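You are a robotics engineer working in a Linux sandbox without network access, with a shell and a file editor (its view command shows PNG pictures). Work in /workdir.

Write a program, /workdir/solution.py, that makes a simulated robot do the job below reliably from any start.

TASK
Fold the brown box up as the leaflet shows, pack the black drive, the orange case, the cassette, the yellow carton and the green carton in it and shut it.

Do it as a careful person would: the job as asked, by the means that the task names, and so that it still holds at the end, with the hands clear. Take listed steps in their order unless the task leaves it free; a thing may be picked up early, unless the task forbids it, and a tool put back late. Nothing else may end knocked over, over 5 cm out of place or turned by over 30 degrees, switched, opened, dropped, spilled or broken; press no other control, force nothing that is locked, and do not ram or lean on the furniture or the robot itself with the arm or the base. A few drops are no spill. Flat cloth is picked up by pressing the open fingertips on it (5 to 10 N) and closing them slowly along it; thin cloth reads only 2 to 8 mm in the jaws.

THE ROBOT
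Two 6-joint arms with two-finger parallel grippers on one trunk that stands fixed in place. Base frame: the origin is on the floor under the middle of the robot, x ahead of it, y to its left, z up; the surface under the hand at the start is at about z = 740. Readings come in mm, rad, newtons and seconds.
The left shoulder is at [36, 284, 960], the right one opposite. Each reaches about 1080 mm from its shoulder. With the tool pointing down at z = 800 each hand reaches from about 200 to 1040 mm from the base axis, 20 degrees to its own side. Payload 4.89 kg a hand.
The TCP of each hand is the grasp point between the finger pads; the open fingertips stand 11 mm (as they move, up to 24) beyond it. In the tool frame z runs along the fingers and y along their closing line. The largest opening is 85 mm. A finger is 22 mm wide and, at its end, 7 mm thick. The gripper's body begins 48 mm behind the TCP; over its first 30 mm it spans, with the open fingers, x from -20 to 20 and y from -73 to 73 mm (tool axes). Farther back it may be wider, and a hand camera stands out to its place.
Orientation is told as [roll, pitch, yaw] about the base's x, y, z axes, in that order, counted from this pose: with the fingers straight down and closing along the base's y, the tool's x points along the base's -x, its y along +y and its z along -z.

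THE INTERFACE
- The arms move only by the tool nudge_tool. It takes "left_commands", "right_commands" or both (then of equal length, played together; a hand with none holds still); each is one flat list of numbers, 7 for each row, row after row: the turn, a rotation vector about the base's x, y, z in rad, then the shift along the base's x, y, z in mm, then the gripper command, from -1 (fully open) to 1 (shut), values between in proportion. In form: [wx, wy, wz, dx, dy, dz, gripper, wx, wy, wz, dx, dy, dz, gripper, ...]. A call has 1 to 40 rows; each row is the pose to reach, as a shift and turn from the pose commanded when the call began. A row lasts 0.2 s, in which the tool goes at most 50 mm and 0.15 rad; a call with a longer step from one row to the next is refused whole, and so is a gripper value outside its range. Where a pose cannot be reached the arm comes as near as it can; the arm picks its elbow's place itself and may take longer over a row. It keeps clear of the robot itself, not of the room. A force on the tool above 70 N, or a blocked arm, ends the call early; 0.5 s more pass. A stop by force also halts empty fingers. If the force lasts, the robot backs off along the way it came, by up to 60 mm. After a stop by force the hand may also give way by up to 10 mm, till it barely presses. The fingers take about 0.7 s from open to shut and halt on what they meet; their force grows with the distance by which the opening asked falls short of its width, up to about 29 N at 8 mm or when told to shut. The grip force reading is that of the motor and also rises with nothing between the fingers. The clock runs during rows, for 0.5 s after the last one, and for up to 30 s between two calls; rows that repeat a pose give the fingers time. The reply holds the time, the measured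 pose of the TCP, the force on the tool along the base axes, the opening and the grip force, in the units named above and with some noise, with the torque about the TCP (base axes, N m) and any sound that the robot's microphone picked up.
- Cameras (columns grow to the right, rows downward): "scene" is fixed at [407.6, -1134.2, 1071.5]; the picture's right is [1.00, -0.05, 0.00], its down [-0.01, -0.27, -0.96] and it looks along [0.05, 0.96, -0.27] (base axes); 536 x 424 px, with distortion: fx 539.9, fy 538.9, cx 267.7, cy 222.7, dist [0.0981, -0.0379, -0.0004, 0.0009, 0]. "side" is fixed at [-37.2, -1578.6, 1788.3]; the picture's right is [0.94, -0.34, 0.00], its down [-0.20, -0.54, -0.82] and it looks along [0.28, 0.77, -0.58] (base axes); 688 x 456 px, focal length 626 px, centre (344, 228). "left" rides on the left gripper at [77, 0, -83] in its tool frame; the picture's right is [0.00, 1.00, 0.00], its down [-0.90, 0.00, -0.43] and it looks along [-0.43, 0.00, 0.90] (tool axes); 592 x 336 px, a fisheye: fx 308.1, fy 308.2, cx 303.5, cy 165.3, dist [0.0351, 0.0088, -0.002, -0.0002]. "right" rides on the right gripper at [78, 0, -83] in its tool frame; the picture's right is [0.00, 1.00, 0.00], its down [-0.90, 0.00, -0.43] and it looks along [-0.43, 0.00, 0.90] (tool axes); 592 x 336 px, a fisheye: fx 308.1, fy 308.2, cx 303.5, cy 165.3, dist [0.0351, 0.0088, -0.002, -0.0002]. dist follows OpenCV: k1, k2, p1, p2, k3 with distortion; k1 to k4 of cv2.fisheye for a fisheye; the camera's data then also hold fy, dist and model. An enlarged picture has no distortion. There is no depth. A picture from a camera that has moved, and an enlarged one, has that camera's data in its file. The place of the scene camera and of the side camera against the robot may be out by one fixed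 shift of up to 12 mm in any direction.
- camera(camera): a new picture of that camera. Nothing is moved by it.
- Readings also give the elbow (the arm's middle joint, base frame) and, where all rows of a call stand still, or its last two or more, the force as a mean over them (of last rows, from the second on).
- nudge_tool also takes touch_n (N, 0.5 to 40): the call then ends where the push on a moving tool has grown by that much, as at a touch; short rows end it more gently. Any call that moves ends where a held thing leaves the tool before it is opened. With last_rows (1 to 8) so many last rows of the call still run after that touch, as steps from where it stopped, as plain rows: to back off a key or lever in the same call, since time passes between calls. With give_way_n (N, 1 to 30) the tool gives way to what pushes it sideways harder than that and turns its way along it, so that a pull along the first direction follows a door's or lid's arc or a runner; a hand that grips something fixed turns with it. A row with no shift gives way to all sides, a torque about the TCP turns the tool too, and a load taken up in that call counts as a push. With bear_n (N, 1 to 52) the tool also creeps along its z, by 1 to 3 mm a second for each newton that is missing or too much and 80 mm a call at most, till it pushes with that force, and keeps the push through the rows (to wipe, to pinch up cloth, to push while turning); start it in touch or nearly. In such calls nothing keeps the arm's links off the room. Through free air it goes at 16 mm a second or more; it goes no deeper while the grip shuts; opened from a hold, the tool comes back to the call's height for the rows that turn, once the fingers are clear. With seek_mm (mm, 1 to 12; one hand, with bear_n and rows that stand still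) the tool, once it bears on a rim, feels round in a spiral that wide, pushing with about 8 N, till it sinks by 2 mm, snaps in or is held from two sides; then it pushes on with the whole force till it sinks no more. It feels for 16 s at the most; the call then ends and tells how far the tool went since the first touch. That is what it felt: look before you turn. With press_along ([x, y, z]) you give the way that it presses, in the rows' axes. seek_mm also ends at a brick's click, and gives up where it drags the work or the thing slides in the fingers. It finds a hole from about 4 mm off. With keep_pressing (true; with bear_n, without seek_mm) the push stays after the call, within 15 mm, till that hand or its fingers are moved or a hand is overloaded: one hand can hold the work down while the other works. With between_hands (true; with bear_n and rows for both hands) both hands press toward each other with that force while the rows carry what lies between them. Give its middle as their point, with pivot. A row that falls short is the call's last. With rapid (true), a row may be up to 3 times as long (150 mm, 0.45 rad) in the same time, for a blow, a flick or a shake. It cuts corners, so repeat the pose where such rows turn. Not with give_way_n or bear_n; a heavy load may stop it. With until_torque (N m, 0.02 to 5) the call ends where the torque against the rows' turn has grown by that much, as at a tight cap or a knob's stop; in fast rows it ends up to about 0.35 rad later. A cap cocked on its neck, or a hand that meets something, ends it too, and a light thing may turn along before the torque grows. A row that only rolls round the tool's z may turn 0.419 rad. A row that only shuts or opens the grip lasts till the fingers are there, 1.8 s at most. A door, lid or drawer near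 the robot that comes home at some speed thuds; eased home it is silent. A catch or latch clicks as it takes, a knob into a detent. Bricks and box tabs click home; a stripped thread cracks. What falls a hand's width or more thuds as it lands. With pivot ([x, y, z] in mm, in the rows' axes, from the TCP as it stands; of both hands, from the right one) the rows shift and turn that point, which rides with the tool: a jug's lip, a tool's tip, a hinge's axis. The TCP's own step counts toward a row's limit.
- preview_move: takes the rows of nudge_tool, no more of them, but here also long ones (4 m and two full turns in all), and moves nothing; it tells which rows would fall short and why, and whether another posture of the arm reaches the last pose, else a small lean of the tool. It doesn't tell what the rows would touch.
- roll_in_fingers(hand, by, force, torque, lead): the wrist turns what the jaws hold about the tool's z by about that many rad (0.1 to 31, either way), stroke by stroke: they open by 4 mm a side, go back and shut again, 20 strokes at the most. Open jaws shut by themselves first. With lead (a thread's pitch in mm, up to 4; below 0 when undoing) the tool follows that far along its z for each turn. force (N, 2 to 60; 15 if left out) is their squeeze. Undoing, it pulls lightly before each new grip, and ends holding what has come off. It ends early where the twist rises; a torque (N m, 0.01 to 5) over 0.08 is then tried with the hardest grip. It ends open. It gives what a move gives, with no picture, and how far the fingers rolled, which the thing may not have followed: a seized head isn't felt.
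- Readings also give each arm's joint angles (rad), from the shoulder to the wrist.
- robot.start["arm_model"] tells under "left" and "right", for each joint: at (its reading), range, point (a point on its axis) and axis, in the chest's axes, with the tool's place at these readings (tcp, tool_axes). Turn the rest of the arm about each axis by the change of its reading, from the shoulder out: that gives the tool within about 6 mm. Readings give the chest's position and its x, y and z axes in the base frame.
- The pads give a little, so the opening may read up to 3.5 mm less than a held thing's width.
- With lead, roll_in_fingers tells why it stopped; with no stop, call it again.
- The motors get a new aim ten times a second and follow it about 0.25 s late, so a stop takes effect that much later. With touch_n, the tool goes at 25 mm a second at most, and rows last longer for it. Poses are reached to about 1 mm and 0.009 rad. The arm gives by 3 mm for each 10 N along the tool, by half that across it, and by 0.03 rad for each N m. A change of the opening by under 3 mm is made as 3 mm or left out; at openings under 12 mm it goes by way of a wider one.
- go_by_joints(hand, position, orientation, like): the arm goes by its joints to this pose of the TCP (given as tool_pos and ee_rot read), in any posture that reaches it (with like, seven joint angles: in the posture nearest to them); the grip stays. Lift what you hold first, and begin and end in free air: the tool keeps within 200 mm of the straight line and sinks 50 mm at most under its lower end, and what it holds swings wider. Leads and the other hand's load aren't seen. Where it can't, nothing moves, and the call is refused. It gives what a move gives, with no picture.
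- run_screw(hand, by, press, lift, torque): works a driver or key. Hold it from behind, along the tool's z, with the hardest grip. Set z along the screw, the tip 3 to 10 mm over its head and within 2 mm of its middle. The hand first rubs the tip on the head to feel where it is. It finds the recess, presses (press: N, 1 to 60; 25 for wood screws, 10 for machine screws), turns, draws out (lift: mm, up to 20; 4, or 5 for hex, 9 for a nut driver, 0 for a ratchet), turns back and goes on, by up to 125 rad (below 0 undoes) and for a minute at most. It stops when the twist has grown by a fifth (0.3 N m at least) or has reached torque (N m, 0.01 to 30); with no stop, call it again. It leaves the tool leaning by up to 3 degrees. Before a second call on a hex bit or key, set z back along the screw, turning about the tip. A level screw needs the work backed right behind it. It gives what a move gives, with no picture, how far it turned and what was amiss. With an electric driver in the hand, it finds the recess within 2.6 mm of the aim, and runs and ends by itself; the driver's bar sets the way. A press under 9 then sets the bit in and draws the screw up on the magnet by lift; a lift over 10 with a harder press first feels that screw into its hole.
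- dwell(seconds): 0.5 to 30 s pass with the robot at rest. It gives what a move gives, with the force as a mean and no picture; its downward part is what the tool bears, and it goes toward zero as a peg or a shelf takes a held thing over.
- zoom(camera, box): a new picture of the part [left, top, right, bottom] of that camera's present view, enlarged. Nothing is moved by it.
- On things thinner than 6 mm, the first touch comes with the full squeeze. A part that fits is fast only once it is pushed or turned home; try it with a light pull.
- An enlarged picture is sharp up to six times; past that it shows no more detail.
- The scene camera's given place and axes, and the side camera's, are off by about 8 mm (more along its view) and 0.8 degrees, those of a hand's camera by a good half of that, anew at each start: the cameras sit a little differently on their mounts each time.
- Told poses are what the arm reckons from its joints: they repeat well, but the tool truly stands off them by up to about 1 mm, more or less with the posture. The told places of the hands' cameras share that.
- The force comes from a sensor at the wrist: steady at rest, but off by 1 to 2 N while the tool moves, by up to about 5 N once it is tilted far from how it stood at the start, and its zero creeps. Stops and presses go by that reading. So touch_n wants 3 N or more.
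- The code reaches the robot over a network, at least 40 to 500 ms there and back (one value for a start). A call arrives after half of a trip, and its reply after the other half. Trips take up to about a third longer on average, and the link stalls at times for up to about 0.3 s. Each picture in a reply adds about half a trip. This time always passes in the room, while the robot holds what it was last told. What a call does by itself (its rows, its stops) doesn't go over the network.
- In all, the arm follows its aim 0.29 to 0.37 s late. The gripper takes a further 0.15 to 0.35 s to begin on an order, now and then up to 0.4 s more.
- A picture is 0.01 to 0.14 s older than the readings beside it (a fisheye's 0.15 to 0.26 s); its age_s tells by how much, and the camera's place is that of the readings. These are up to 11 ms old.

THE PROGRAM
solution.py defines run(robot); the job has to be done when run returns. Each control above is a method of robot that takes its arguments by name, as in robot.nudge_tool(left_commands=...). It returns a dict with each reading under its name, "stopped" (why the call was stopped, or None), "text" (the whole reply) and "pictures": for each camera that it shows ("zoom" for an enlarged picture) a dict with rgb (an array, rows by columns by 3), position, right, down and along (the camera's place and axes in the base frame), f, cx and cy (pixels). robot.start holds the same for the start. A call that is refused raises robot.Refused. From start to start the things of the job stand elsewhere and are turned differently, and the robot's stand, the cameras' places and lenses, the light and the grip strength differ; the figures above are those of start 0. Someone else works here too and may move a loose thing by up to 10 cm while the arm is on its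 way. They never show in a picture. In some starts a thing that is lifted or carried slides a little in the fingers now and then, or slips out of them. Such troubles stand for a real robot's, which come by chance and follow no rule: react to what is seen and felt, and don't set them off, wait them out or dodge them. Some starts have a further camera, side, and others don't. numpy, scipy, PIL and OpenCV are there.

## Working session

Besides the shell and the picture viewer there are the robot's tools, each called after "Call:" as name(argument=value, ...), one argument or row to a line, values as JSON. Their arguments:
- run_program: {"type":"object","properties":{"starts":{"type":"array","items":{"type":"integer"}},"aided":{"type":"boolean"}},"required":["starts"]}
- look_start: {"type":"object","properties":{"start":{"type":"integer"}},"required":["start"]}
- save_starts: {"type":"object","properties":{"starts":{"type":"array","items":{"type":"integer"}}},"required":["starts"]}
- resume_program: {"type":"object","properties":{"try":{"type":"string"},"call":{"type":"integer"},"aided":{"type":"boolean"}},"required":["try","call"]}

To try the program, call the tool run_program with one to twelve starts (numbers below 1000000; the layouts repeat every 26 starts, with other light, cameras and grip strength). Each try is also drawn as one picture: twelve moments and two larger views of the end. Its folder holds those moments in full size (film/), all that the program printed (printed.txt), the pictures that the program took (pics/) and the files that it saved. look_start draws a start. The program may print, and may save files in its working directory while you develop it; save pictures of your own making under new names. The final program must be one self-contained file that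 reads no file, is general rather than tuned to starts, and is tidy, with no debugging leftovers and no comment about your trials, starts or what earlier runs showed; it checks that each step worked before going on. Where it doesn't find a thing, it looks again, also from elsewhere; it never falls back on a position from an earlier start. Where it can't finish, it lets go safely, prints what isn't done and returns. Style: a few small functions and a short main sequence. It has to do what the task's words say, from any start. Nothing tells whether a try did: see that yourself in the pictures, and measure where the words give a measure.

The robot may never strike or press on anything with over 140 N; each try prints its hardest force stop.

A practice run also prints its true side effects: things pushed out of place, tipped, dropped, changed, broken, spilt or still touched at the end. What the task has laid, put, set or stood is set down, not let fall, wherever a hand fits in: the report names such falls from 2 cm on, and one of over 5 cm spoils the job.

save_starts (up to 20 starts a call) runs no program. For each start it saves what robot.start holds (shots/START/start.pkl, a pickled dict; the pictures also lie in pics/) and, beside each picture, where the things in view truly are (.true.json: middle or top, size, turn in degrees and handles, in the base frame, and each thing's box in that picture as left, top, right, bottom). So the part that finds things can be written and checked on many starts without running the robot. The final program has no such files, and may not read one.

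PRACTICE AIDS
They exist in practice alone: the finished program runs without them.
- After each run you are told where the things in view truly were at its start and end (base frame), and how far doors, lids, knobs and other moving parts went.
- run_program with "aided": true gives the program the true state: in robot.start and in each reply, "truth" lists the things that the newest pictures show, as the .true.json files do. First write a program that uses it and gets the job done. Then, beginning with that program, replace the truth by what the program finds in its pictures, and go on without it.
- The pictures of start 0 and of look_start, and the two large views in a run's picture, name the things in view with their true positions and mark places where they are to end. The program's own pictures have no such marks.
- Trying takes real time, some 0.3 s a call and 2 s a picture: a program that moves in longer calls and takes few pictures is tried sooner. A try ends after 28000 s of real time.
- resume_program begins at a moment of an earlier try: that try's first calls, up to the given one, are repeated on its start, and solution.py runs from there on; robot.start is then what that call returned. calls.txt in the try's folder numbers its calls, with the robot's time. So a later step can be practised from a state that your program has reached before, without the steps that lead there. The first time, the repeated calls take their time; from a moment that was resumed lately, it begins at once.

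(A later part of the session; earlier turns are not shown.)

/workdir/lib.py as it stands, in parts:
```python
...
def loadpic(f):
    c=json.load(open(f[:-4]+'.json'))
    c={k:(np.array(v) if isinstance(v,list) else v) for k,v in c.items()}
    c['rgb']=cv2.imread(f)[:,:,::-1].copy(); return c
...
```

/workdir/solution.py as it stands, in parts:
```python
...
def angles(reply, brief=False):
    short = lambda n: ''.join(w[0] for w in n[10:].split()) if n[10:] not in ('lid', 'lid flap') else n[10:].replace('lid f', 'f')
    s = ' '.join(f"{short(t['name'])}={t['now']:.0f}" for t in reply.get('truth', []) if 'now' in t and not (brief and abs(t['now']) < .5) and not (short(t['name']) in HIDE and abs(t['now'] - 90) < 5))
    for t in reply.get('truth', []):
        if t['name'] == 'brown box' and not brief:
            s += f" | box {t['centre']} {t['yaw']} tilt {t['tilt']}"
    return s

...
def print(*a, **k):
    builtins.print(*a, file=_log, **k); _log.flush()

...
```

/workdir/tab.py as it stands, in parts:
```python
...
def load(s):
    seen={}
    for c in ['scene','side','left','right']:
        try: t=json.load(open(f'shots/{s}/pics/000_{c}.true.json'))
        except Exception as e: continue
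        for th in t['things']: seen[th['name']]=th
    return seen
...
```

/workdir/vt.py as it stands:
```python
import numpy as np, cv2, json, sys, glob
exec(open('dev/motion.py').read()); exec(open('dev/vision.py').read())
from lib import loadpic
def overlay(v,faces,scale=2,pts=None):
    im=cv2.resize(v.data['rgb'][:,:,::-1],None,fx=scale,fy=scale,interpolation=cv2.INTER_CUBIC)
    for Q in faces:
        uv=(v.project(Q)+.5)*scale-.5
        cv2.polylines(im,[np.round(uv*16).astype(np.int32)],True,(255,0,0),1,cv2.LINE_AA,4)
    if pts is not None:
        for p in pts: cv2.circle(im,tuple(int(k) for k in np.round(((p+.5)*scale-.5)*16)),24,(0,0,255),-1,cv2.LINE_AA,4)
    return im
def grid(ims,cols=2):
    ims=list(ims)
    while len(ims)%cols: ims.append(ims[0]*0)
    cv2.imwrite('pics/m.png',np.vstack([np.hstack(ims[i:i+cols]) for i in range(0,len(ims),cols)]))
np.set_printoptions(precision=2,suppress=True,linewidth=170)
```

View /workdir/pics/m.png

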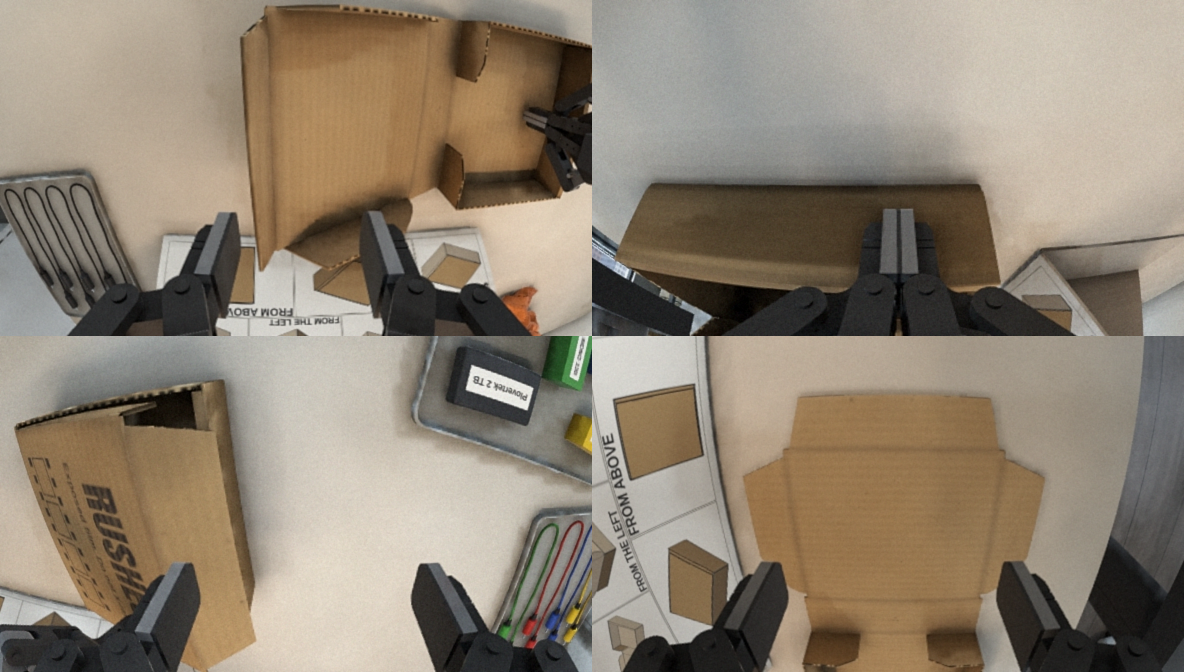

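```bash
cd /workdir; mkdir -p old; cp dev/*.py old/; rm dev/e1.py dev/e2.py dev/e3.py dev/s1.py
cat > dev/motion.py <<'EOF'
"""Fold a mailer box from its flat blank, pack five things in it and shut it.

Lengths are in mm and angles in degrees. The box's frame has its origin on the table under the middle of the
base, y towards the front wall (the left hand's side) and x away from the robot.
"""
import re

import cv2
import numpy as np
from scipy.spatial.transform import Rotation as Rot

X, Y, Z = np.eye(3)
HANDS = ('left', 'right')
OWN_SIDE = {'left': Y, 'right': -Y}
TABLE = 740.0


class Snag(Exception):
    """A move ran into something."""


class Unfinished(Exception):
    """A step has failed for good."""


# ---------------------------------------------------------------- poses and moves

def vec(*v):
    return np.array(v, float)


def unit(v):
    return v / np.linalg.norm(v)


def turn(axis, deg):
    return cv2.Rodrigues(np.radians(deg) * axis)[0]


def axes(along, cam):
    """Tool axes with the fingers pointing `along` and the camera on the side `cam`."""
    z = unit(along)
    x = unit(cam - z * (cam @ z))
    return np.column_stack([x, np.cross(z, x), z])


def leaning(cam, deg):
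    """Tool axes with the fingers down and the wrist leaning towards the camera's side."""
    return axes(-Z - cam * np.tan(np.radians(deg)), cam)


def tip_len(gap):
    """How far the fingertips stand beyond the TCP at this opening."""
    return np.sqrt(57.5 ** 2 - (gap / 2 - 5.5) ** 2) - 33.0


class Pose:
    def __init__(self, p, R, gap):
        self.p, self.R, self.gap = np.array(p, float), R, gap

    def shifted(self, d, gap=None):
        return Pose(self.p + d, self.R, self.gap if gap is None else gap)

    def above(self, z):
        return self.shifted(Z * max(0, z - self.p[2]))

    def steps_to(self, goal, speed):
        spin = Rot.from_matrix(goal.R @ self.R.T).as_rotvec()
        n = int(max(np.linalg.norm(goal.p - self.p) / (0.2 * speed), np.linalg.norm(spin) / min(0.145, speed * 0.0015))) + 1
        return [Pose(self.p + s * (goal.p - self.p), Rot.from_rotvec(s * spin).as_matrix() @ self.R,
                     self.gap + s * (goal.gap - self.gap)) for s in np.arange(1, n + 1) / n]

    def row_from(self, start):
        return [*Rot.from_matrix(self.R @ start.R.T).as_rotvec(), *(self.p - start.p), np.clip(1 - self.gap / 42.5, -1, 1)]


class Frame:
    def __init__(self, x, y, yaw, z=TABLE):
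        self.place(x, y, yaw, z)

    def place(self, x, y, yaw, z=TABLE):
        self.o, self.yaw, self.R = vec(x, y, z), yaw, turn(Z, yaw)

    def world(self, p):
        return np.asarray(p, float) @ self.R.T + self.o

    def local(self, p):
        return (p - self.o) @ self.R

    def pose(self, p, R, gap=0.0, at=(0, 0, 0)):
        """The pose that puts the point `at` (tool axes, from the middle of the fingertips) at p."""
        return Pose(self.world(p - R @ (vec(*at) + Z * tip_len(gap))), self.R @ R, gap)


class Rig:
    """The robot, with the pose last asked of each hand and the correction to each hand camera's place."""

    def __init__(self, robot):
        self.robot, self.now = robot, robot.dwell(seconds=0.5)
        self.aim = {h: self.measured(h) for h in HANDS}
        self.mount = {h: np.zeros(6) for h in HANDS}

    def measured(self, h):
        R = Rot.from_euler('xyz', self.now[h + '_ee_rot']).as_matrix() @ np.diag([-1.0, 1.0, -1.0])
        return Pose(self.now[h + '_tool_pos'], R, min(85.0, self.now[h + '_finger_gap']))

    def force(self, h):
        return np.array(self.now.get(h + '_mean force', self.now[h + '_contact_force']))

    def resync(self, h):
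        self.aim[h] = self.measured(h).shifted(0, self.aim[h].gap)

    def move(self, h, *path, speed=240, rest=0, **options):
        """Follow the path, then stand for `rest` rows; True if it ended at a touch."""
        rows = [self.aim[h]]
        for goal in path:
            rows += rows[-1].steps_to(goal, speed)
        rows = rows[1:] + rows[-1:] * rest
        while rows:
            part = rows[:40]
            commands = [float(v) for q in part for v in q.row_from(self.aim[h])]
            self.now = self.robot.nudge_tool(**{h + '_commands': commands}, **options)
            self.aim[h], rows, stop = part[-1], rows[40:], self.now['stopped']
            if stop:
                row = max(1, int(re.search(r'\d+', stop + ' 1').group()))
                self.aim[h] = part[:row][-1]
                rows = part[row:] + rows
            if stop or 'bear_n' in options:
                self.resync(h)
            if stop and 'held thing' not in stop:
                if 'touch_n' in options:
                    return True
                raise Snag(stop)
            if stop:
                rows = self.aim[h].steps_to((rows or part[-1:])[0], speed) + rows[1:]
        return False

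    def travel(self, h, goal, *path, clear=140, **options):
        """Go to the goal by way of free air above the things on the table, then follow the path."""
        self.move(h, self.aim[h].above(TABLE + clear), goal.above(TABLE + clear), goal, *path, **options)

    def lift(self, h, by=40):
        self.move(h, self.aim[h].shifted(Z * by), rest=1)
        self.resync(h)

    def bear(self, h, force, way, rest, **options):
        self.move(h, rest=rest + 1, bear_n=force, press_along=way.tolist(), **options)

EOF
cat > dev/vision.py <<'EOF'

# ---------------------------------------------------------------- the box's shape

T = 1.4  # half the card's thickness


def mirrored(*half):
    return [*half, *((-x, y) for x, y in half[::-1])]


# Each panel: its parent, a point of its crease, the way it points when flat, and its outline on the flat blank.
PANELS = {
    'base': (None, (0, 0), Y, mirrored((96.5, -86.5), (96.5, 86.5))),
    'front': ('base', (0, 86.5), Y, mirrored((98, 86.5), (98, 137.6))),
    'rim': ('front', (0, 137.6), Y, mirrored((94, 137.6), (94, 144.3))),
    'inner': ('rim', (0, 144.3), Y, mirrored((94, 144.3), (91, 194), (70, 194), (70, 197), (36, 197), (36, 194))),
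    'back': ('base', (0, -86.5), -Y, mirrored((96, -86.5), (96, -138))),
    'lid': ('back', (0, -138), -Y, mirrored((92, -138), (92, -301))),
    'flap': ('lid', (0, -301), -Y, mirrored((88, -301), (76, -343.5))),
}
for s in (-1, 1):
    PANELS['side', s] = 'base', (s * 96.5, 0), s * X, vec((96.5, -83), (147.5, -83), (147.5, 83), (96.5, 83)) * (s, 1)
    PANELS['wing', s] = 'lid', (s * 92, 0), s * X, vec(
        (92, -143), (103, -146), (114, -156), (125, -172), (135, -192), (135, -278), (92, -295)) * (s, 1)
    for e in (-1, 1):
        PANELS['ear', s, e] = ('side', s), (0, e * 83), e * Y, vec(
            (99.5, 83), (146, 83), (146, 121), (135.5, 142), (99.5, 142)) * (s, e)


def ring(corners, step):
    """The outline through these corners, with a point every `step` or so."""
    corners = np.array(corners, float)
    return np.concatenate([np.linspace(a, b, int(np.linalg.norm(b - a) / step) + 1, endpoint=False)
                           for a, b in zip(corners, np.roll(corners, -1, 0))])


RINGS = {name: ring([(x, y, T) for x, y in panel[3]], 8) for name, panel in PANELS.items()}


def box_faces(frame, folds):
    """The outline of each panel in the room, for these crease angles."""
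    place = {None: (frame.R, frame.o)}
    for name, (parent, crease, way, _) in PANELS.items():
        (R, t), o, Q = place[parent], vec(*crease, T), turn(vec(way[1], -way[0], 0), folds.get(name, 0))
        place[name] = R @ Q, R @ (o - Q @ o) + t
    return [RINGS[name] @ place[name][0].T + place[name][1] for name in PANELS]


class Box(Frame):
    """The box's frame, and the angle of each crease that has been bent."""

    def __init__(self, x, y, yaw):
        super().__init__(x, y, yaw)
        self.folds = {}

    def faces(self, folds=()):
        return box_faces(self, {**self.folds, **dict(folds)})


# ---------------------------------------------------------------- seeing

class View:
    """A picture from a hand's camera; `mount` corrects the told place of the camera (mm and degrees)."""

    def __init__(self, picture, mount):
        self.data, self.mount = picture, mount
        self.told = np.array([picture['right'], picture['down'], picture['along']])
        self.rgb = cv2.GaussianBlur(picture['rgb'].astype(np.float32), (0, 0), 0.8)
        red, _, blue = cv2.split(self.rgb)
        self.warm, self.light = (red - blue) / (red + blue + 15), self.rgb.mean(2)

    def project(self, points):
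        c = self.data
        q = ((points - c['position']) @ self.told.T - self.mount[:3]) @ turn(self.mount[3:], 1)
        r = np.hypot(q[..., 0], q[..., 1]) + 1e-9
        a = np.minimum(np.arctan2(r, q[..., 2]), 1.7)
        s = a * np.polyval([*c['dist'][::-1], 1], a * a) / r
        return q[..., :2] * s[..., None] * (c['f'], c['fy']) + (c['cx'], c['cy'])

    def cover(self, faces, scale=1):
        mask = np.zeros(np.multiply(self.light.shape, scale), np.uint8)
        for face in faces:
            cv2.fillPoly(mask, [np.round(((self.project(face) + 0.5) * scale - 0.5) * 16).astype(np.int32)], 1, shift=4)
        return mask

    def white(self):
        """The table's colour in this picture."""
        bright = self.light > 0.6 * np.percentile(self.light, 92)
        pale = bright & (self.warm < np.percentile(self.warm[bright], 10) + 0.09)
        return np.median(self.rgb[pale & (self.light >= np.median(self.light[pale]))], 0)

    def cardness(self):
        """Per pixel: 1 on card, -1 on pale things, NaN on dark ones such as the fingers."""
        white = self.white()
        warm = self.warm - (white[0] - white[2]) / (white[0] + white[2] + 15)
        card = np.percentile(np.r_[warm[(warm > 0.1) & (warm < 0.4)], 0.22], 35)
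        likeness = np.clip(2 * warm / card - 1, -1.2, 1.2).astype(np.float32)
        return np.where((self.light < 0.4 * white.mean()) & (likeness < 0), np.nan, likeness)


def pick(image, uv, outside=np.nan):
    uv = uv.astype(np.float32)
    return cv2.remap(image, uv[..., 0], uv[..., 1], cv2.INTER_LINEAR, borderValue=outside)


def look(rig, h, place=None, cam=-X, tilt=0):
    """A picture with the hand's camera at `place`, on the side `cam` of the fingers and tilted towards them."""
    if place is not None:
        R = leaning(cam, tilt - 25.5)
        rig.travel(h, Pose(place - R @ vec(77, 0, -83), R, 0), rest=2)
    return View(rig.robot.camera(camera=h)['pictures'][h], rig.mount[h])


def search(view, likeness, stencil, z, mm, yaws):
    """Where on the level z a stencil fits best: its score, and x, y and yaw. Its rows run along its x."""
    x, y, _ = view.data['position']
    grid = np.dstack(np.broadcast_arrays(np.arange(x - 400, x + 400, mm)[:, None], np.arange(y - 600, y + 600, mm), z))
    half = len(stencil) // 2
    plan, found = np.pad(np.nan_to_num(pick(likeness, view.project(grid))), half), []
    for yaw in yaws:
        turned = cv2.warpAffine(stencil, cv2.getRotationMatrix2D((half, half), yaw, 1), stencil.shape)
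        score = cv2.matchTemplate(plan, turned, cv2.TM_CCORR)
        found.append((score.max(), (*grid.reshape(-1, 3)[score.argmax(), :2], yaw)))
    return max(found)


def midpoints(faces):
    return np.concatenate([(face + np.roll(face, -1, 0)) / 2 for face in faces])


def silhouette(view, faces, likeness, reach):
    """The model's outline points that are in sight, their normals, and where an edge is seen near each (or NaN)."""
    uv = view.project(midpoints(faces))
    way = np.concatenate([np.roll(p, -1, 0) - p for p in map(view.project, faces)])
    length = np.linalg.norm(way, axis=1)
    normal = way[:, ::-1] * (1, -1) / (length[:, None] + 1e-9)

    def across(px):
        return uv[:, None] + np.reshape(px, (-1, 1)) * normal[:, None]

    covered = pick(view.cover(faces, 3), across([-4, -1.2, 1.2, 4]) * 3 + 1, 1) > 0
    plus, minus = covered[:, 0] & ~covered[:, 2:].any(1), covered[:, 3] & ~covered[:, :2].any(1)
    normal[minus] *= -1
    px = np.arange(-reach - 3, reach + 3.1, 0.5)
    windows = np.lib.stride_tricks.sliding_window_view(pick(likeness, across(px)), 13, 1)
    drop = windows @ np.r_[np.ones(6), 0, -np.ones(6)] / 12
    shown = np.flatnonzero((plus | minus) & (length > 1.5) & np.isfinite(drop[:, 2 * reach]))
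    px, drop = px[6:-6], np.nan_to_num(drop)
    best = drop.max(1, keepdims=True)
    peak = np.maximum(drop - 0.8 * best, 0) * (abs(px - px[drop.argmax(1), None]) < 2.1) + 1e-9
    offset = np.where(best[:, 0] > 0.35, peak @ px / peak.sum(1), np.nan)
    return shown, normal[shown], (uv + normal * offset[:, None])[shown]


def fit(views, likeness, model, start, spread, reaches=(12, 7, 4, 3)):
    """Adjust the parameters of `model` till its outline lies on the edges seen; also gives the share that does."""
    start, spread = np.array(start, float), np.array(spread, float)
    p = start
    for reach in reaches:
        matches = [silhouette(v, model(p), like, reach) for v, like in zip(views, likeness)]

        def misses(q):
            points = midpoints(model(q))
            return np.nan_to_num(np.concatenate(
                [((v.project(points[i]) - seen) * n).sum(1) for v, (i, n, seen) in zip(views, matches)]), nan=99)

        for _ in range(3):
            miss = misses(p)
            J = np.column_stack([(misses(p + d) - miss) / 0.01 for d in np.diag(0.01 * spread)])
            weighted = J.T * 0.3 / (1 + (4 * miss / reach) ** 2)
            p = p - spread * np.linalg.solve(weighted @ J + np.eye(len(p)), weighted @ miss + (p - start) / spread)
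    miss = abs(misses(p))
    return p, (miss < 2).sum() / max(len(miss), 25)


def spot_box(view, folds):
    """Search the whole picture for the box."""
    mask = np.zeros((151, 151), np.float32)
    for face in box_faces(Frame(0, 0, 0), folds):
        cv2.fillPoly(mask, [np.round(face[:, 1::-1] / 5 + 75).astype(np.int32)], 1)
    stencil = (1.5 * mask - 0.5 * cv2.dilate(mask, np.ones((7, 7)))) / mask.sum()
    return search(view, view.cardness(), stencil, TABLE + 20 * bool(folds), 5, range(-90, 90, 3))


def track_box(view, B, watch):
    """Update the box's frame and creases from a picture; those in `watch` may stand at any angle."""
    likeness = view.cardness()
    folds, weight = dict(B.folds), np.nan_to_num(likeness)
    for name in watch:
        folds[name] = max(range(0, 106, 5), key=lambda a: (view.cover(box_faces(B, {**folds, name: a})) * weight).sum())
    p, share = fit([view], [likeness], lambda p: box_faces(Frame(*p[:3]), dict(zip(folds, p[3:]))),
                   [*B.o[:2], B.yaw, *folds.values()], [5, 5, 2] + [15 if name in watch else 2 for name in folds])
    if share > 0.55:
        B.place(*p[:3])
        B.folds.update(zip(folds, p[3:]))
    return share > 0.55


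def see(rig, B, h, place, cam, tilt=0, watch=()):
    """Look at the box from `place` (box frame); if it isn't where it was, search for it from higher up."""
    if track_box(look(rig, h, B.world(place), B.R @ cam, tilt), B, watch):
        return
    for x in (20, 100, -40):
        view = look(rig, h, B.world((x, place[1], 430)), -X)
        if track_box(view, B, watch):
            return
        moved = Box(*spot_box(view, B.folds)[1])
        moved.folds = B.folds
        if track_box(view, moved, watch):
            return B.place(*moved.o[:2], moved.yaw)
    raise Unfinished('the box is not to be seen')

EOF
cat > dev/fold.py <<'EOF'

# ---------------------------------------------------------------- getting ready

def park(rig, B, h):
    rig.travel(h, B.pose(330 * OWN_SIDE[h] + vec(0, 0, 290), leaning(unit(OWN_SIDE[h] - X), 0)))


def survey(rig):
    """Find the flat blank, and use views of it from several sides to correct the hand cameras' places."""
    for h in HANDS:
        rig.lift(h, 60)
    rig.travel('left', Pose(vec(480, 280, TABLE + 330), leaning(-X, 0), 0))
    for x, y in ((490, -280), (620, -280), (400, -280), (490, -450), (490, -100)):
        score, place = spot_box(look(rig, 'right', vec(x, y, TABLE + 450)), {})
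        if score > 0.6:
            break
    else:
        raise Unfinished('the flat box is not to be seen')
    B, views = Box(*place), []
    for h, plan in (('right', ((0, 55), (-70, 0), (-210, -90))), ('left', ((-50, -55), (-20, 0), (50, 90)))):
        for y, side in plan:
            views.append(look(rig, h, B.world((0, y, 310)), B.R @ turn(Z, -side) @ -X))
        park(rig, B, h)

    def model(p):
        rig.mount['left'][:], rig.mount['right'][:] = p[3:9], p[9:]
        return box_faces(Frame(*p[:3]), {})

    p, share = fit(views, [v.cardness() for v in views], model, [*place] + [0] * 12,
                   [15, 15, 4] + [4, 4, 4, 0.5, 0.5, 0.5] * 2, (16, 10, 6, 4, 3))
    B.place(*p[:3])
    return B, views, share


def free_room(B, views):
    """How much bare table there is beside the blank: on the near and the far side, behind it and before it."""
    x, y = np.mgrid[-230:230:2.0, -420:280:2.0]
    grid = B.world(np.dstack([x, y, 0 * x]))
    taken = np.zeros(x.shape, bool)
    for view in views:
        rough = cv2.morphologyEx(view.light, cv2.MORPH_GRADIENT, np.ones((3, 3))) / view.white().mean()
        rough[cv2.dilate(view.cover(B.faces()), np.ones((13, 13))) > 0] = 0
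        rough[int(0.57 * len(rough)):] = 0
        taken |= pick(rough, view.project(grid), 0) > 0.12
    beside, ahead = taken & (y > -300) & (y < 150), taken & (abs(x) < 50)
    return [np.r_[d[zone & (d > -15)], 80].min() for d, zone in
            ((-x - 147, beside), (x - 147, beside), (-y - 343, ahead), (y - 197, ahead))]


def make_room(rig, B, views):
    """Slide the blank a little where the fingers would not fit between it and its neighbours."""
    near, far, behind, before = free_room(B, views)
    shift = np.clip(vec(min(max(0, 30 - near), far - 36), min(max(0, 28 - behind), before - 28), 0), -32, 32)
    if np.linalg.norm(shift) > 4:
        rig.travel('right', B.pose(vec(0, -60, 8), leaning(-X, 0), 85))
        rig.bear('right', 9, -Z, 8)
        rig.move('right', rig.aim['right'].shifted(B.R @ shift), speed=30, bear_n=9)
        rig.lift('right')
        B.o += B.R @ shift


# ---------------------------------------------------------------- folding

class Crease:
    """A fold line through (x, y) on the blank, whose panel points along `out` when flat."""

    def __init__(self, x, y, out):
        self.o, self.out = vec(x, y, T), out

    def along(self, deg):
        return self.out * np.cos(np.radians(deg)) + Z * np.sin(np.radians(deg))

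    def at(self, deg, r, off=0.0):
        """The point r from the crease on the panel folded by `deg`, and `off` beyond its outer face's side."""
        return self.o + r * self.along(deg) + off * self.along(deg - 90)


FRONT, RIM, BACK, FLAP = Crease(0, 86.5, Y), Crease(0, 141, Y), Crease(0, -86.5, -Y), Crease(0, -301, -Y)


def until(rig, h, what, act, done, tries=3):
    """Do `act` till `done` confirms it."""
    for _ in range(tries):
        try:
            act()
        except Snag:
            rig.lift(h, 60)
        if done():
            return
    raise Unfinished(what)


def hold(rig, B, h, y, lean=20):
    """Pin the card to the table with shut fingers, so that it can't slide while the other hand works."""
    rig.travel(h, B.pose(vec(0, y, 7), leaning(OWN_SIDE[h], lean), at=(11, 0, 0)))
    rig.bear(h, 35, -Z, 6, keep_pressing=True)


def pad(B, c, cam, p, lean, gap):
    """The pose with the tip of the outer finger's pad at p, facing the crease; the wrist leans outwards."""
    R = axes(-c.along(90 - lean), cam)
    return B.pose(p, R, gap, at=(0, np.sign(R[:, 1] @ c.out) * gap / 2, 0))


def prise(rig, B, h, c, width, cam):
    """Press a pad against a flat panel's edge and swing the edge up along its arc; True if the edge came along."""
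    def outside(z):
        return pad(B, c, cam, c.at(0, width + 7) + (z - T) * Z, 3, 85)

    rig.travel(h, outside(4), rest=2)
    free = rig.force(h)
    rig.move(h, outside(-2.5), speed=8, rest=3)
    rig.move(h, rig.aim[h].shifted(Z * 0.3 * ((rig.force(h) - free)[2] - 1.5)))
    rig.bear(h, 16, B.R @ -c.out, 12)
    start, r = rig.aim[h], width - 4.5
    rig.move(h, *[start.shifted(B.R @ (c.at(a, r) - c.at(0, r))) for a in range(5, 71, 5)], speed=35, rest=2)
    carried = np.linalg.norm(rig.force(h) - free) > 3.5
    rig.move(h, rig.aim[h].shifted(B.R @ (c.at(40, width + 12) - c.at(70, r))), speed=60)
    rig.resync(h)
    return carried


def push_over(rig, B, h, c, width, cam, angle):
    """Push a raised panel almost flat the other way, so that it springs back no further than upright."""
    def on(a):
        p = c.at(a, width, T) - 9 * c.along(75) if a < 75 else c.at(a, width - 9, T)
        return pad(B, c, cam, p, 15, 40)

    first = on(max(21, angle - 12)).shifted(B.R @ c.out * 6)
    rig.move(h, first.shifted(Z * 15), first, speed=100)
    rig.move(h, *map(on, np.linspace(max(25, angle - 8), 163, 16)), speed=70, rest=24)
    rig.move(h, *map(on, np.linspace(163, 70, 6)), speed=120)


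def stand_up(rig, B, h, name, c, width, cam, check):
    """Crease a panel so that it stands upright by itself; `check` looks at the box and gives the panel's angle."""
    def act():
        angle = B.folds.get(name, 0)
        if angle > 15:
            rig.travel(h, pad(B, c, cam, c.at(0, width + 8) + 70 * Z, 15, 40))
        elif not any(prise(rig, B, h, c, width, cam) for _ in range(2)):
            return
        push_over(rig, B, h, c, width, cam, max(angle, 33))

    until(rig, h, f'the {name} does not stand', act, lambda: check() > 80, 4)


def fold_sides(rig, B):
    def check(*watch):
        see(rig, B, 'right', (0, -190, 300), -Y, 14, watch)
        return B.folds[watch[0]] if watch else None

    see(rig, B, 'right', (0, -190, 300), -Y, 14)
    hold(rig, B, 'left', 45)
    for s in (1, -1):
        B.folds.update({('ear', s, e): -25 for e in (-1, 1)})
        stand_up(rig, B, 'right', ('side', s), Crease(96.5 * s, -40, s * X), 51, -Y, lambda: check(('side', s)))
    rig.lift('left')


def fold_ears(rig, B, h, check):
    """Sweep each ear at this hand's end inwards, then squeeze it towards its side wall to set the crease."""
    end = int(OWN_SIDE[h][1])

    def sweep(s):
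        def at(x, y, gap, z=22):
            return B.pose(vec(s * x, end * y, z), leaning(OWN_SIDE[h], 0), gap)

        rig.travel(h, at(152, 124, 0))
        rig.move(h, at(100, 124, 0), at(80, 118, 0), at(66, 109, 0), speed=70)
        rig.move(h, at(94, 109, 56), speed=40, rest=1)
        rig.move(h, at(94, 56, 56), speed=70)
        rig.move(h, at(86.5, 56, 25), speed=20, rest=26)
        rig.move(h, at(94, 66, 56), at(94, 112, 56), at(94, 118, 56, 100), speed=120)

    def turned_in(name):
        check(name)
        if B.folds[name] > 30:
            B.folds[name] = 88
        return B.folds[name] > 30

    for s in (1, -1):
        until(rig, h, 'an ear does not stay in', lambda: sweep(s), lambda: turned_in(('ear', s, end)))


def roll_in(rig, B):
    """Scoop the front wall upright and close the fingers on it, turning the inner wall down inside it."""
    def outer(y, z, lean, gap=85):
        return pad(B, FRONT, -X, vec(-10, y, z), lean, gap)

    def inner(y, z, lean):
        return outer(88, z - (88 - y) * np.tan(np.radians(lean)), lean, (88 - y) / np.cos(np.radians(lean)))

    rig.travel('left', outer(165, 70, 25), outer(150, 35, 25), outer(135, 10, 25))
    rig.move('left', outer(118, 22, 25), outer(106, 33, 28), outer(88, 39, 30), speed=70)
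    for y, z, lean in ((43, 65, 30), (48, 49, 20), (54, 37, 10), (63, 27, 3), (71, 22, 0), (78.5, 21, 0)):
        rig.move('left', inner(y, z, lean), speed=30, rest=1)


def lock_tabs(rig, B):
    """Press on the doubled wall, which the left hand holds upright, till its tabs snap into the base."""
    R = leaning(-Y, 22)
    rig.lift('right', 70)
    rig.move('right', B.pose(vec(76, 40, 85), R), B.pose(vec(76, 83, 75), R), B.pose(vec(76, 83, 66), R), speed=100)
    for force in (20, 35, 48):
        rig.bear('right', force, -Z, 8, keep_pressing=True)
    rig.move('left', rig.aim['left'].shifted(0, 30), rest=5)
    rig.lift('right', 30)
    rig.move('right', B.pose(vec(60, -20, 120), R), B.pose(vec(0, -120, 140), R))
    rig.lift('left', 100)


def fold_front(rig, B):
    def check(*watch):
        see(rig, B, 'left', (20, 120, 300), -X, 0, watch)

    def inner_bend():
        check('inner')
        return B.folds['inner'] + B.folds['rim']

    def raised():
        check('front')
        return B.folds['front'] > 15

    def roll():
        hold(rig, B, 'right', -45)
        roll_in(rig, B)
        lock_tabs(rig, B)

    def locked():
        B.folds.update(rim=90, inner=90)
        check('front')
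        return B.folds['front'] > 80

    rig.travel('left', B.pose(vec(0, 170, 150), leaning(Y, 0)))
    hold(rig, B, 'right', -45)
    check()
    fold_ears(rig, B, 'left', check)
    B.folds['rim'] = 12
    stand_up(rig, B, 'left', 'inner', RIM, 53, -X, inner_bend)
    until(rig, 'left', 'the front wall does not rise', lambda: prise(rig, B, 'left', FRONT, 58.5, -X), raised, 4)
    rig.lift('right')
    until(rig, 'left', 'the front wall does not lock', roll, locked)


def raise_lid(rig, B):
    """Pinch the raised flap and swing the lid up, to crease the back wall; then let the lid down to rest."""
    def pinch(a, lean, gap=0):
        return B.pose(BACK.at(a, 213) + 18.6 * BACK.along(90 + lean), axes(-BACK.along(90 + lean), -X), gap)

    def behind(y, z, gap):
        return pad(B, FLAP, -X, vec(0, y, z), 0, gap)

    rig.travel('right', behind(-350, 10, 50))
    rig.move('right', behind(-332, 16, 50), behind(-318, 20, 40), behind(-302.5, 20, 30), speed=70)
    rig.move('right', pinch(0, 0), speed=40, rest=4)
    rig.move('right', *[pinch(a, a * 0.45) for a in range(6, 73, 6)], speed=120, rest=15)
    rig.move('right', *[pinch(a, a - 40) for a in (60, 45, 34)], speed=120)
    rig.move('right', pinch(34, -6, 50), speed=40, rest=3)
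    rig.lift('right', 60)


def fold_back(rig, B):
    def check(*watch):
        see(rig, B, 'right', (20, -225, 320), -X, 0, watch)
        return B.folds[watch[0]] if watch else None

    hold(rig, B, 'left', 45, 10)
    check()
    fold_ears(rig, B, 'right', check)
    rig.travel('right', B.pose(vec(0, -380, 150), leaning(-Y, 0)))
    rig.lift('left')
    hold(rig, B, 'left', -155)
    for s in (1, -1):
        stand_up(rig, B, 'right', ('wing', s), Crease(92 * s, -245, s * X), 43, -Y, lambda: check(('wing', s)))
    until(rig, 'right', 'the flap does not rise', lambda: prise(rig, B, 'right', FLAP, 42, -X), lambda: check('flap') > 18, 4)
    rig.lift('left')
    hold(rig, B, 'left', 55, 12)
    B.folds.update(flap=48, lid=0)
    until(rig, 'right', 'the lid does not rise', lambda: raise_lid(rig, B), lambda: check('back') > 15)
    rig.lift('left')
    park(rig, B, 'right')

EOF
cat > dev/main_fold.py <<'EOF'

def run(robot):
    rig = Rig(robot)
    B, views, share = survey(rig)
    note('survey', share, rig.mount, free_room(B, views)); compare(B)
    make_room(rig, B, views)
    fold_sides(rig, B)
    fold_front(rig, B)
    fold_back(rig, B)
EOF
cat > dev/dbg.py <<'EOF'

# ---- development hooks
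import sys, pickle
np.set_printoptions(precision=1, suppress=True, linewidth=200)
_log = open('log.txt', 'w')
def note(*a):
    print(*a, file=_log); _log.flush()
G = {'truth': [], 'B': None, 'n': 0}
NAMES = {'front wall': 'front', 'wall top': 'rim', 'inner wall': 'inner', 'back wall': 'back', 'lid': 'lid', 'lid flap': 'flap'}
for _s, _w in ((1, 'left'), (-1, 'right')):
    NAMES.update({f'{_w} side': ('side', _s), f'{_w} lid wing': ('wing', _s), f'{_w} front ear': ('ear', _s, 1), f'{_w} back ear': ('ear', _s, -1)})
def short(n):
    return n[:2] if isinstance(n, str) else n[0][0] + ''.join('+' if k > 0 else '-' for k in n[1:])
def true_folds():
    return {NAMES[t['name'][10:]]: t['now'] for t in G['truth'] if 'now' in t}
def true_thing(name):
    return next((t for t in G['truth'] if t['name'] == name), None)
def compare(B, tag=''):
    G['B'] = B; t, f = true_thing('brown box'), true_folds()
    err = vec(*(B.R.T @ (B.o - t['centre']))[:2], B.yaw - (t['yaw'] % 360 - 180)) if t else '?'
    note(f'  SEE#{G["n"]} {tag} at {B.o[:2]} {B.yaw:.1f} err {err}', ' '.join(f"{short(n)}={a:.0f}/{f.get(n, float('nan')):.0f}" for n, a in B.folds.items()))
class Spy:
    def __init__(self, robot):
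        self.robot, self.start, self.Refused = robot, robot.start, robot.Refused
    def __getattr__(self, name):
        def call(**kw):
            r = getattr(self.robot, name)(**kw); G['n'] += 1
            G['truth'] = r.get('truth', G['truth'])
            if r.get('stopped'): note('    STOP', r['stopped'][:150])
            for line in r['text'].split('\n'):
                if 'click' in line or 'thud' in line or 'short' in line: note('    HEARD', line[:150])
            return r
        return call
_init, _move, _track, _fit = Rig.__init__, Rig.move, track_box, fit
def _new_init(self, robot):
    _init(self, Spy(robot)); G['rig'] = self
def _new_move(self, h, *a, **k):
    f = sys._getframe(1)
    while f.f_code.co_name in ('travel', 'lift', 'bear', 'look'): f = f.f_back
    try:
        return _move(self, h, *a, **k)
    finally:
        m, B = self.measured(h), G['B'] or Frame(0, 0, 0)
        now = true_folds(); last = G.setdefault('last', {})
        changed = ' '.join(f'{short(n)}={v:.0f}' for n, v in now.items() if abs(v - last.get(n, 0)) > 2.5)
        last.update({n: v for n, v in now.items() if abs(v - last.get(n, 0)) > 2.5})
        off = np.linalg.norm(m.p - self.aim[h].p)
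        note(f"#{G['n']} {self.now['t']:.0f}s {f.f_code.co_name} {h[0].upper()} {B.local(m.p + m.R[:, 2] * tip_len(m.gap))} F{self.force(h) @ B.R} g{m.gap:.0f} {changed}" + (f' OFF {off:.0f}' if off > 7 else '') + G.pop('extra', ''))
        pickle.dump(({k: v.tolist() for k, v in self.mount.items()}, [*B.o[:2], B.yaw], getattr(B, 'folds', {}), {k: v.gap for k, v in self.aim.items()}), open(f'state{G["n"]}.pkl', 'wb')) if G.get('save') and G['B'] else None
def fit(*a, **k):
    p, G['share'] = _fit(*a, **k)
    return p, G['share']
def track_box(view, B, watch):
    before = ([*B.o[:2], B.yaw], dict(B.folds), watch, view.mount.tolist())
    ok = _track(view, B, watch)
    G.setdefault('tracks', []).append((G['n'], before, true_thing('brown box'), true_folds(), {k: v.tolist() for k, v in G['rig'].mount.items()}, [*B.o[:2], B.yaw], dict(B.folds)))
    pickle.dump(G['tracks'], open('tracks.pkl', 'wb'))
    compare(B, f"{G['share']:.2f} {[short(w) for w in watch]}")
    return ok
Rig.__init__, Rig.move = _new_init, _new_move
EOF
cat > mk.sh <<'EOF'
#!/bin/bash
cd /workdir; cat dev/motion.py dev/vision.py dev/fold.py $(ls dev/pack.py dev/close.py 2>/dev/null) dev/dbg.py "$@" > solution.py; python3 -c "exec(open('solution.py').read().replace('\'log.txt\'','\'/dev/null\''))"; python3 -m pyflakes solution.py 2>/dev/null
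EOF
./mk.sh dev/main_fold.py
cat > t2.py <<'EOF'
exec(open('vt.py').read())
import tab
for s in (1,2,8,25):
    b=tab.load(s)['brown box']
    for n in ('006','008'):
        v=View(loadpic(f'runs/025_start{s}/pics/{n}_right.png'),np.zeros(6))
        sc,p=spot_box(v,{}); B=Box(*p); ok=track_box(v,B,[]); print(s,sc,np.array(p),ok,B.o,B.yaw,b['centre'],b['yaw']%360-180,v.white(), np.array(free_room(B,[v])))
for f in ['runs/024_start7/pics/213_right.png','runs/024_start7/pics/227_left.png']:
    v=View(loadpic(f),np.zeros(6)); c=v.cardness(); print(v.white())
    globals().setdefault('ims',[]).append(np.nan_to_num(128+c*100,nan=0).astype(np.uint8))
grid(ims)
EOF
sed -i "s/exec(open('dev\/vision.py').read())/exec(open('dev\/vision.py').read()); exec(open('dev\/fold.py').read())/" vt.py; python3 t2.py
```

```text
1 0.97906774 [ 435.  -179.4   -6. ] True [ 435.89 -179.73  740.  ] -7.569232527370468 [431.0, -177.0, 741.0] -8.0 [217.61 214.1  203.76] [61. 80. 80. 13.]
1 0.9598346 [ 435.3 -178.2   -6. ] True [ 436.14 -179.87  740.  ] -7.49820567785092 [431.0, -177.0, 741.0] -8.0 [233.05 230.99 222.34] [80. 80. 80.  9.]Traceback (most recent call last):
  File "/workdir/t2.py", line 6, in <module>
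    v=View(loadpic(f'runs/025_start{s}/pics/{n}_right.png'),np.zeros(6))
           ~~~~~~~^^^^^^^^^^^^^^^^^^^^^^^^^^^^^^^^^^^^^^^^^
  File "/workdir/lib.py", line 3, in loadpic
    c=json.load(open(f[:-4]+'.json'))
                ~~~~^^^^^^^^^^^^^^^^
FileNotFoundError: [Errno 2] No such file or directory: 'runs/025_start2/pics/006_right.json'
```

View /workdir/pics/m.png

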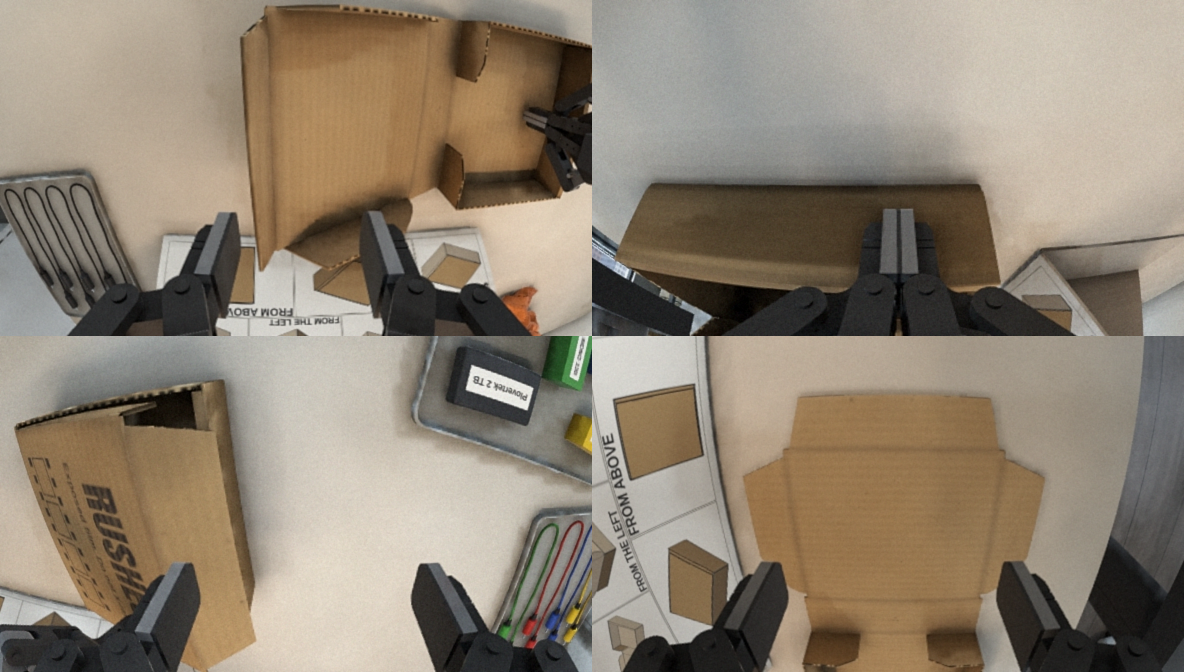

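```bash
cd /workdir; sed -i "s/    for n in ('006','008'):/    for f in sorted(glob.glob(f'runs\/025_start{s}\/pics\/*_right.png'))[1:]:/; s/loadpic(f'runs\/025_start{s}\/pics\/{n}_right.png')/loadpic(f)/" t2.py; python3 t2.py
```

```text
1 0.97906774 [ 435.  -179.4   -6. ] True [ 435.89 -179.73  740.  ] -7.569232527370468 [431.0, -177.0, 741.0] -8.0 [217.61 214.1  203.76] [61. 80. 80. 13.]
1 0.9598346 [ 435.3 -178.2   -6. ] True [ 436.14 -179.87  740.  ] -7.49820567785092 [431.0, -177.0, 741.0] -8.0 [233.05 230.99 222.34] [80. 80. 80.  9.]
2 1.0162613 [ 418.8 -125.2  -21. ] True [ 417.05 -127.42  740.  ] -20.378131119984104 [421.0, -126.0, 741.0] -20.0 [232.7  220.62 201.49] [-1. 80. 80. 41.]
2 0.9746338 [ 421.7 -126.6  -21. ] True [ 416.42 -127.78  740.  ] -20.451219807307307 [421.0, -126.0, 741.0] -20.0 [224.64 210.97 191.6 ] [-3. 80. 80. 39.]
8 0.7305727 [ 605.6 -160.2    9. ] True [ 606.92 -163.99  740.  ] 8.262763011941344 [605.0, -164.0, 741.0] 9.0 [218.74 216.38 208.21] [80. 80. 80. 80.]
8 1.0001864 [ 605.5 -165.4    9. ] True [ 605.51 -163.21  740.  ] 8.192558191946823 [605.0, -164.0, 741.0] 9.0 [236.32 231.53 223.35] [80. 80. 80. 65.]
25 0.6940187 [ 585.1 -206.3   18. ] True [ 587.36 -209.26  740.  ] 17.246718714611994 [588.0, -209.0, 741.0] 18.0 [206.35 201.29 185.95] [73. 80. 80. 75.]
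25 0.9552406 [ 588.9 -209.4   18. ] True [ 588.47 -205.08  740.  ] 17.35316534997242 [588.0, -209.0, 741.0] 18.0 [204.15 202.09 189.73] [80. 80. 80. 53.]
[192.19 181.06 164.53]
[216.46 207.23 192.67]
```

View /workdir/pics/m.png

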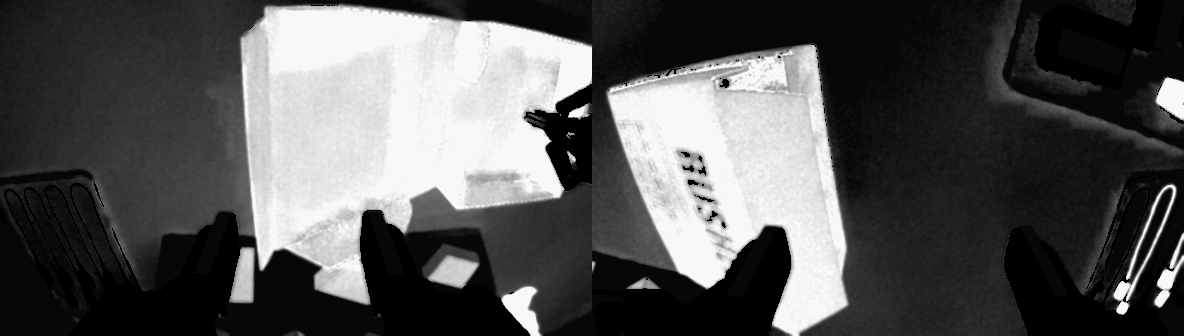

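```bash
cd /workdir; python3 - <<'EOF'
s=open('dev/vision.py').read()
s=s.replace('''    def white(self):''','''    def own_fingers(self):
        """The part of the picture that the shut gripper hides."""
        row, col = np.indices(self.light.shape) / len(self.light)
        return (row > 0.8) | (row > 0.57) & (abs(col - col.mean()) < 0.18)

    def white(self):''')
open('dev/vision.py','w').write(s)
s=open('dev/fold.py').read()
s=s.replace('''        rough[cv2.dilate(view.cover(B.faces()), np.ones((13, 13))) > 0] = 0
        rough[int(0.57 * len(rough)):] = 0
''','''        rough[view.own_fingers() | (cv2.dilate(view.cover(B.faces()), np.ones((13, 13))) > 0)] = 0
''')
open('dev/fold.py','w').write(s)
EOF
./mk.sh dev/main_fold.py
```

```text
(no output)
```

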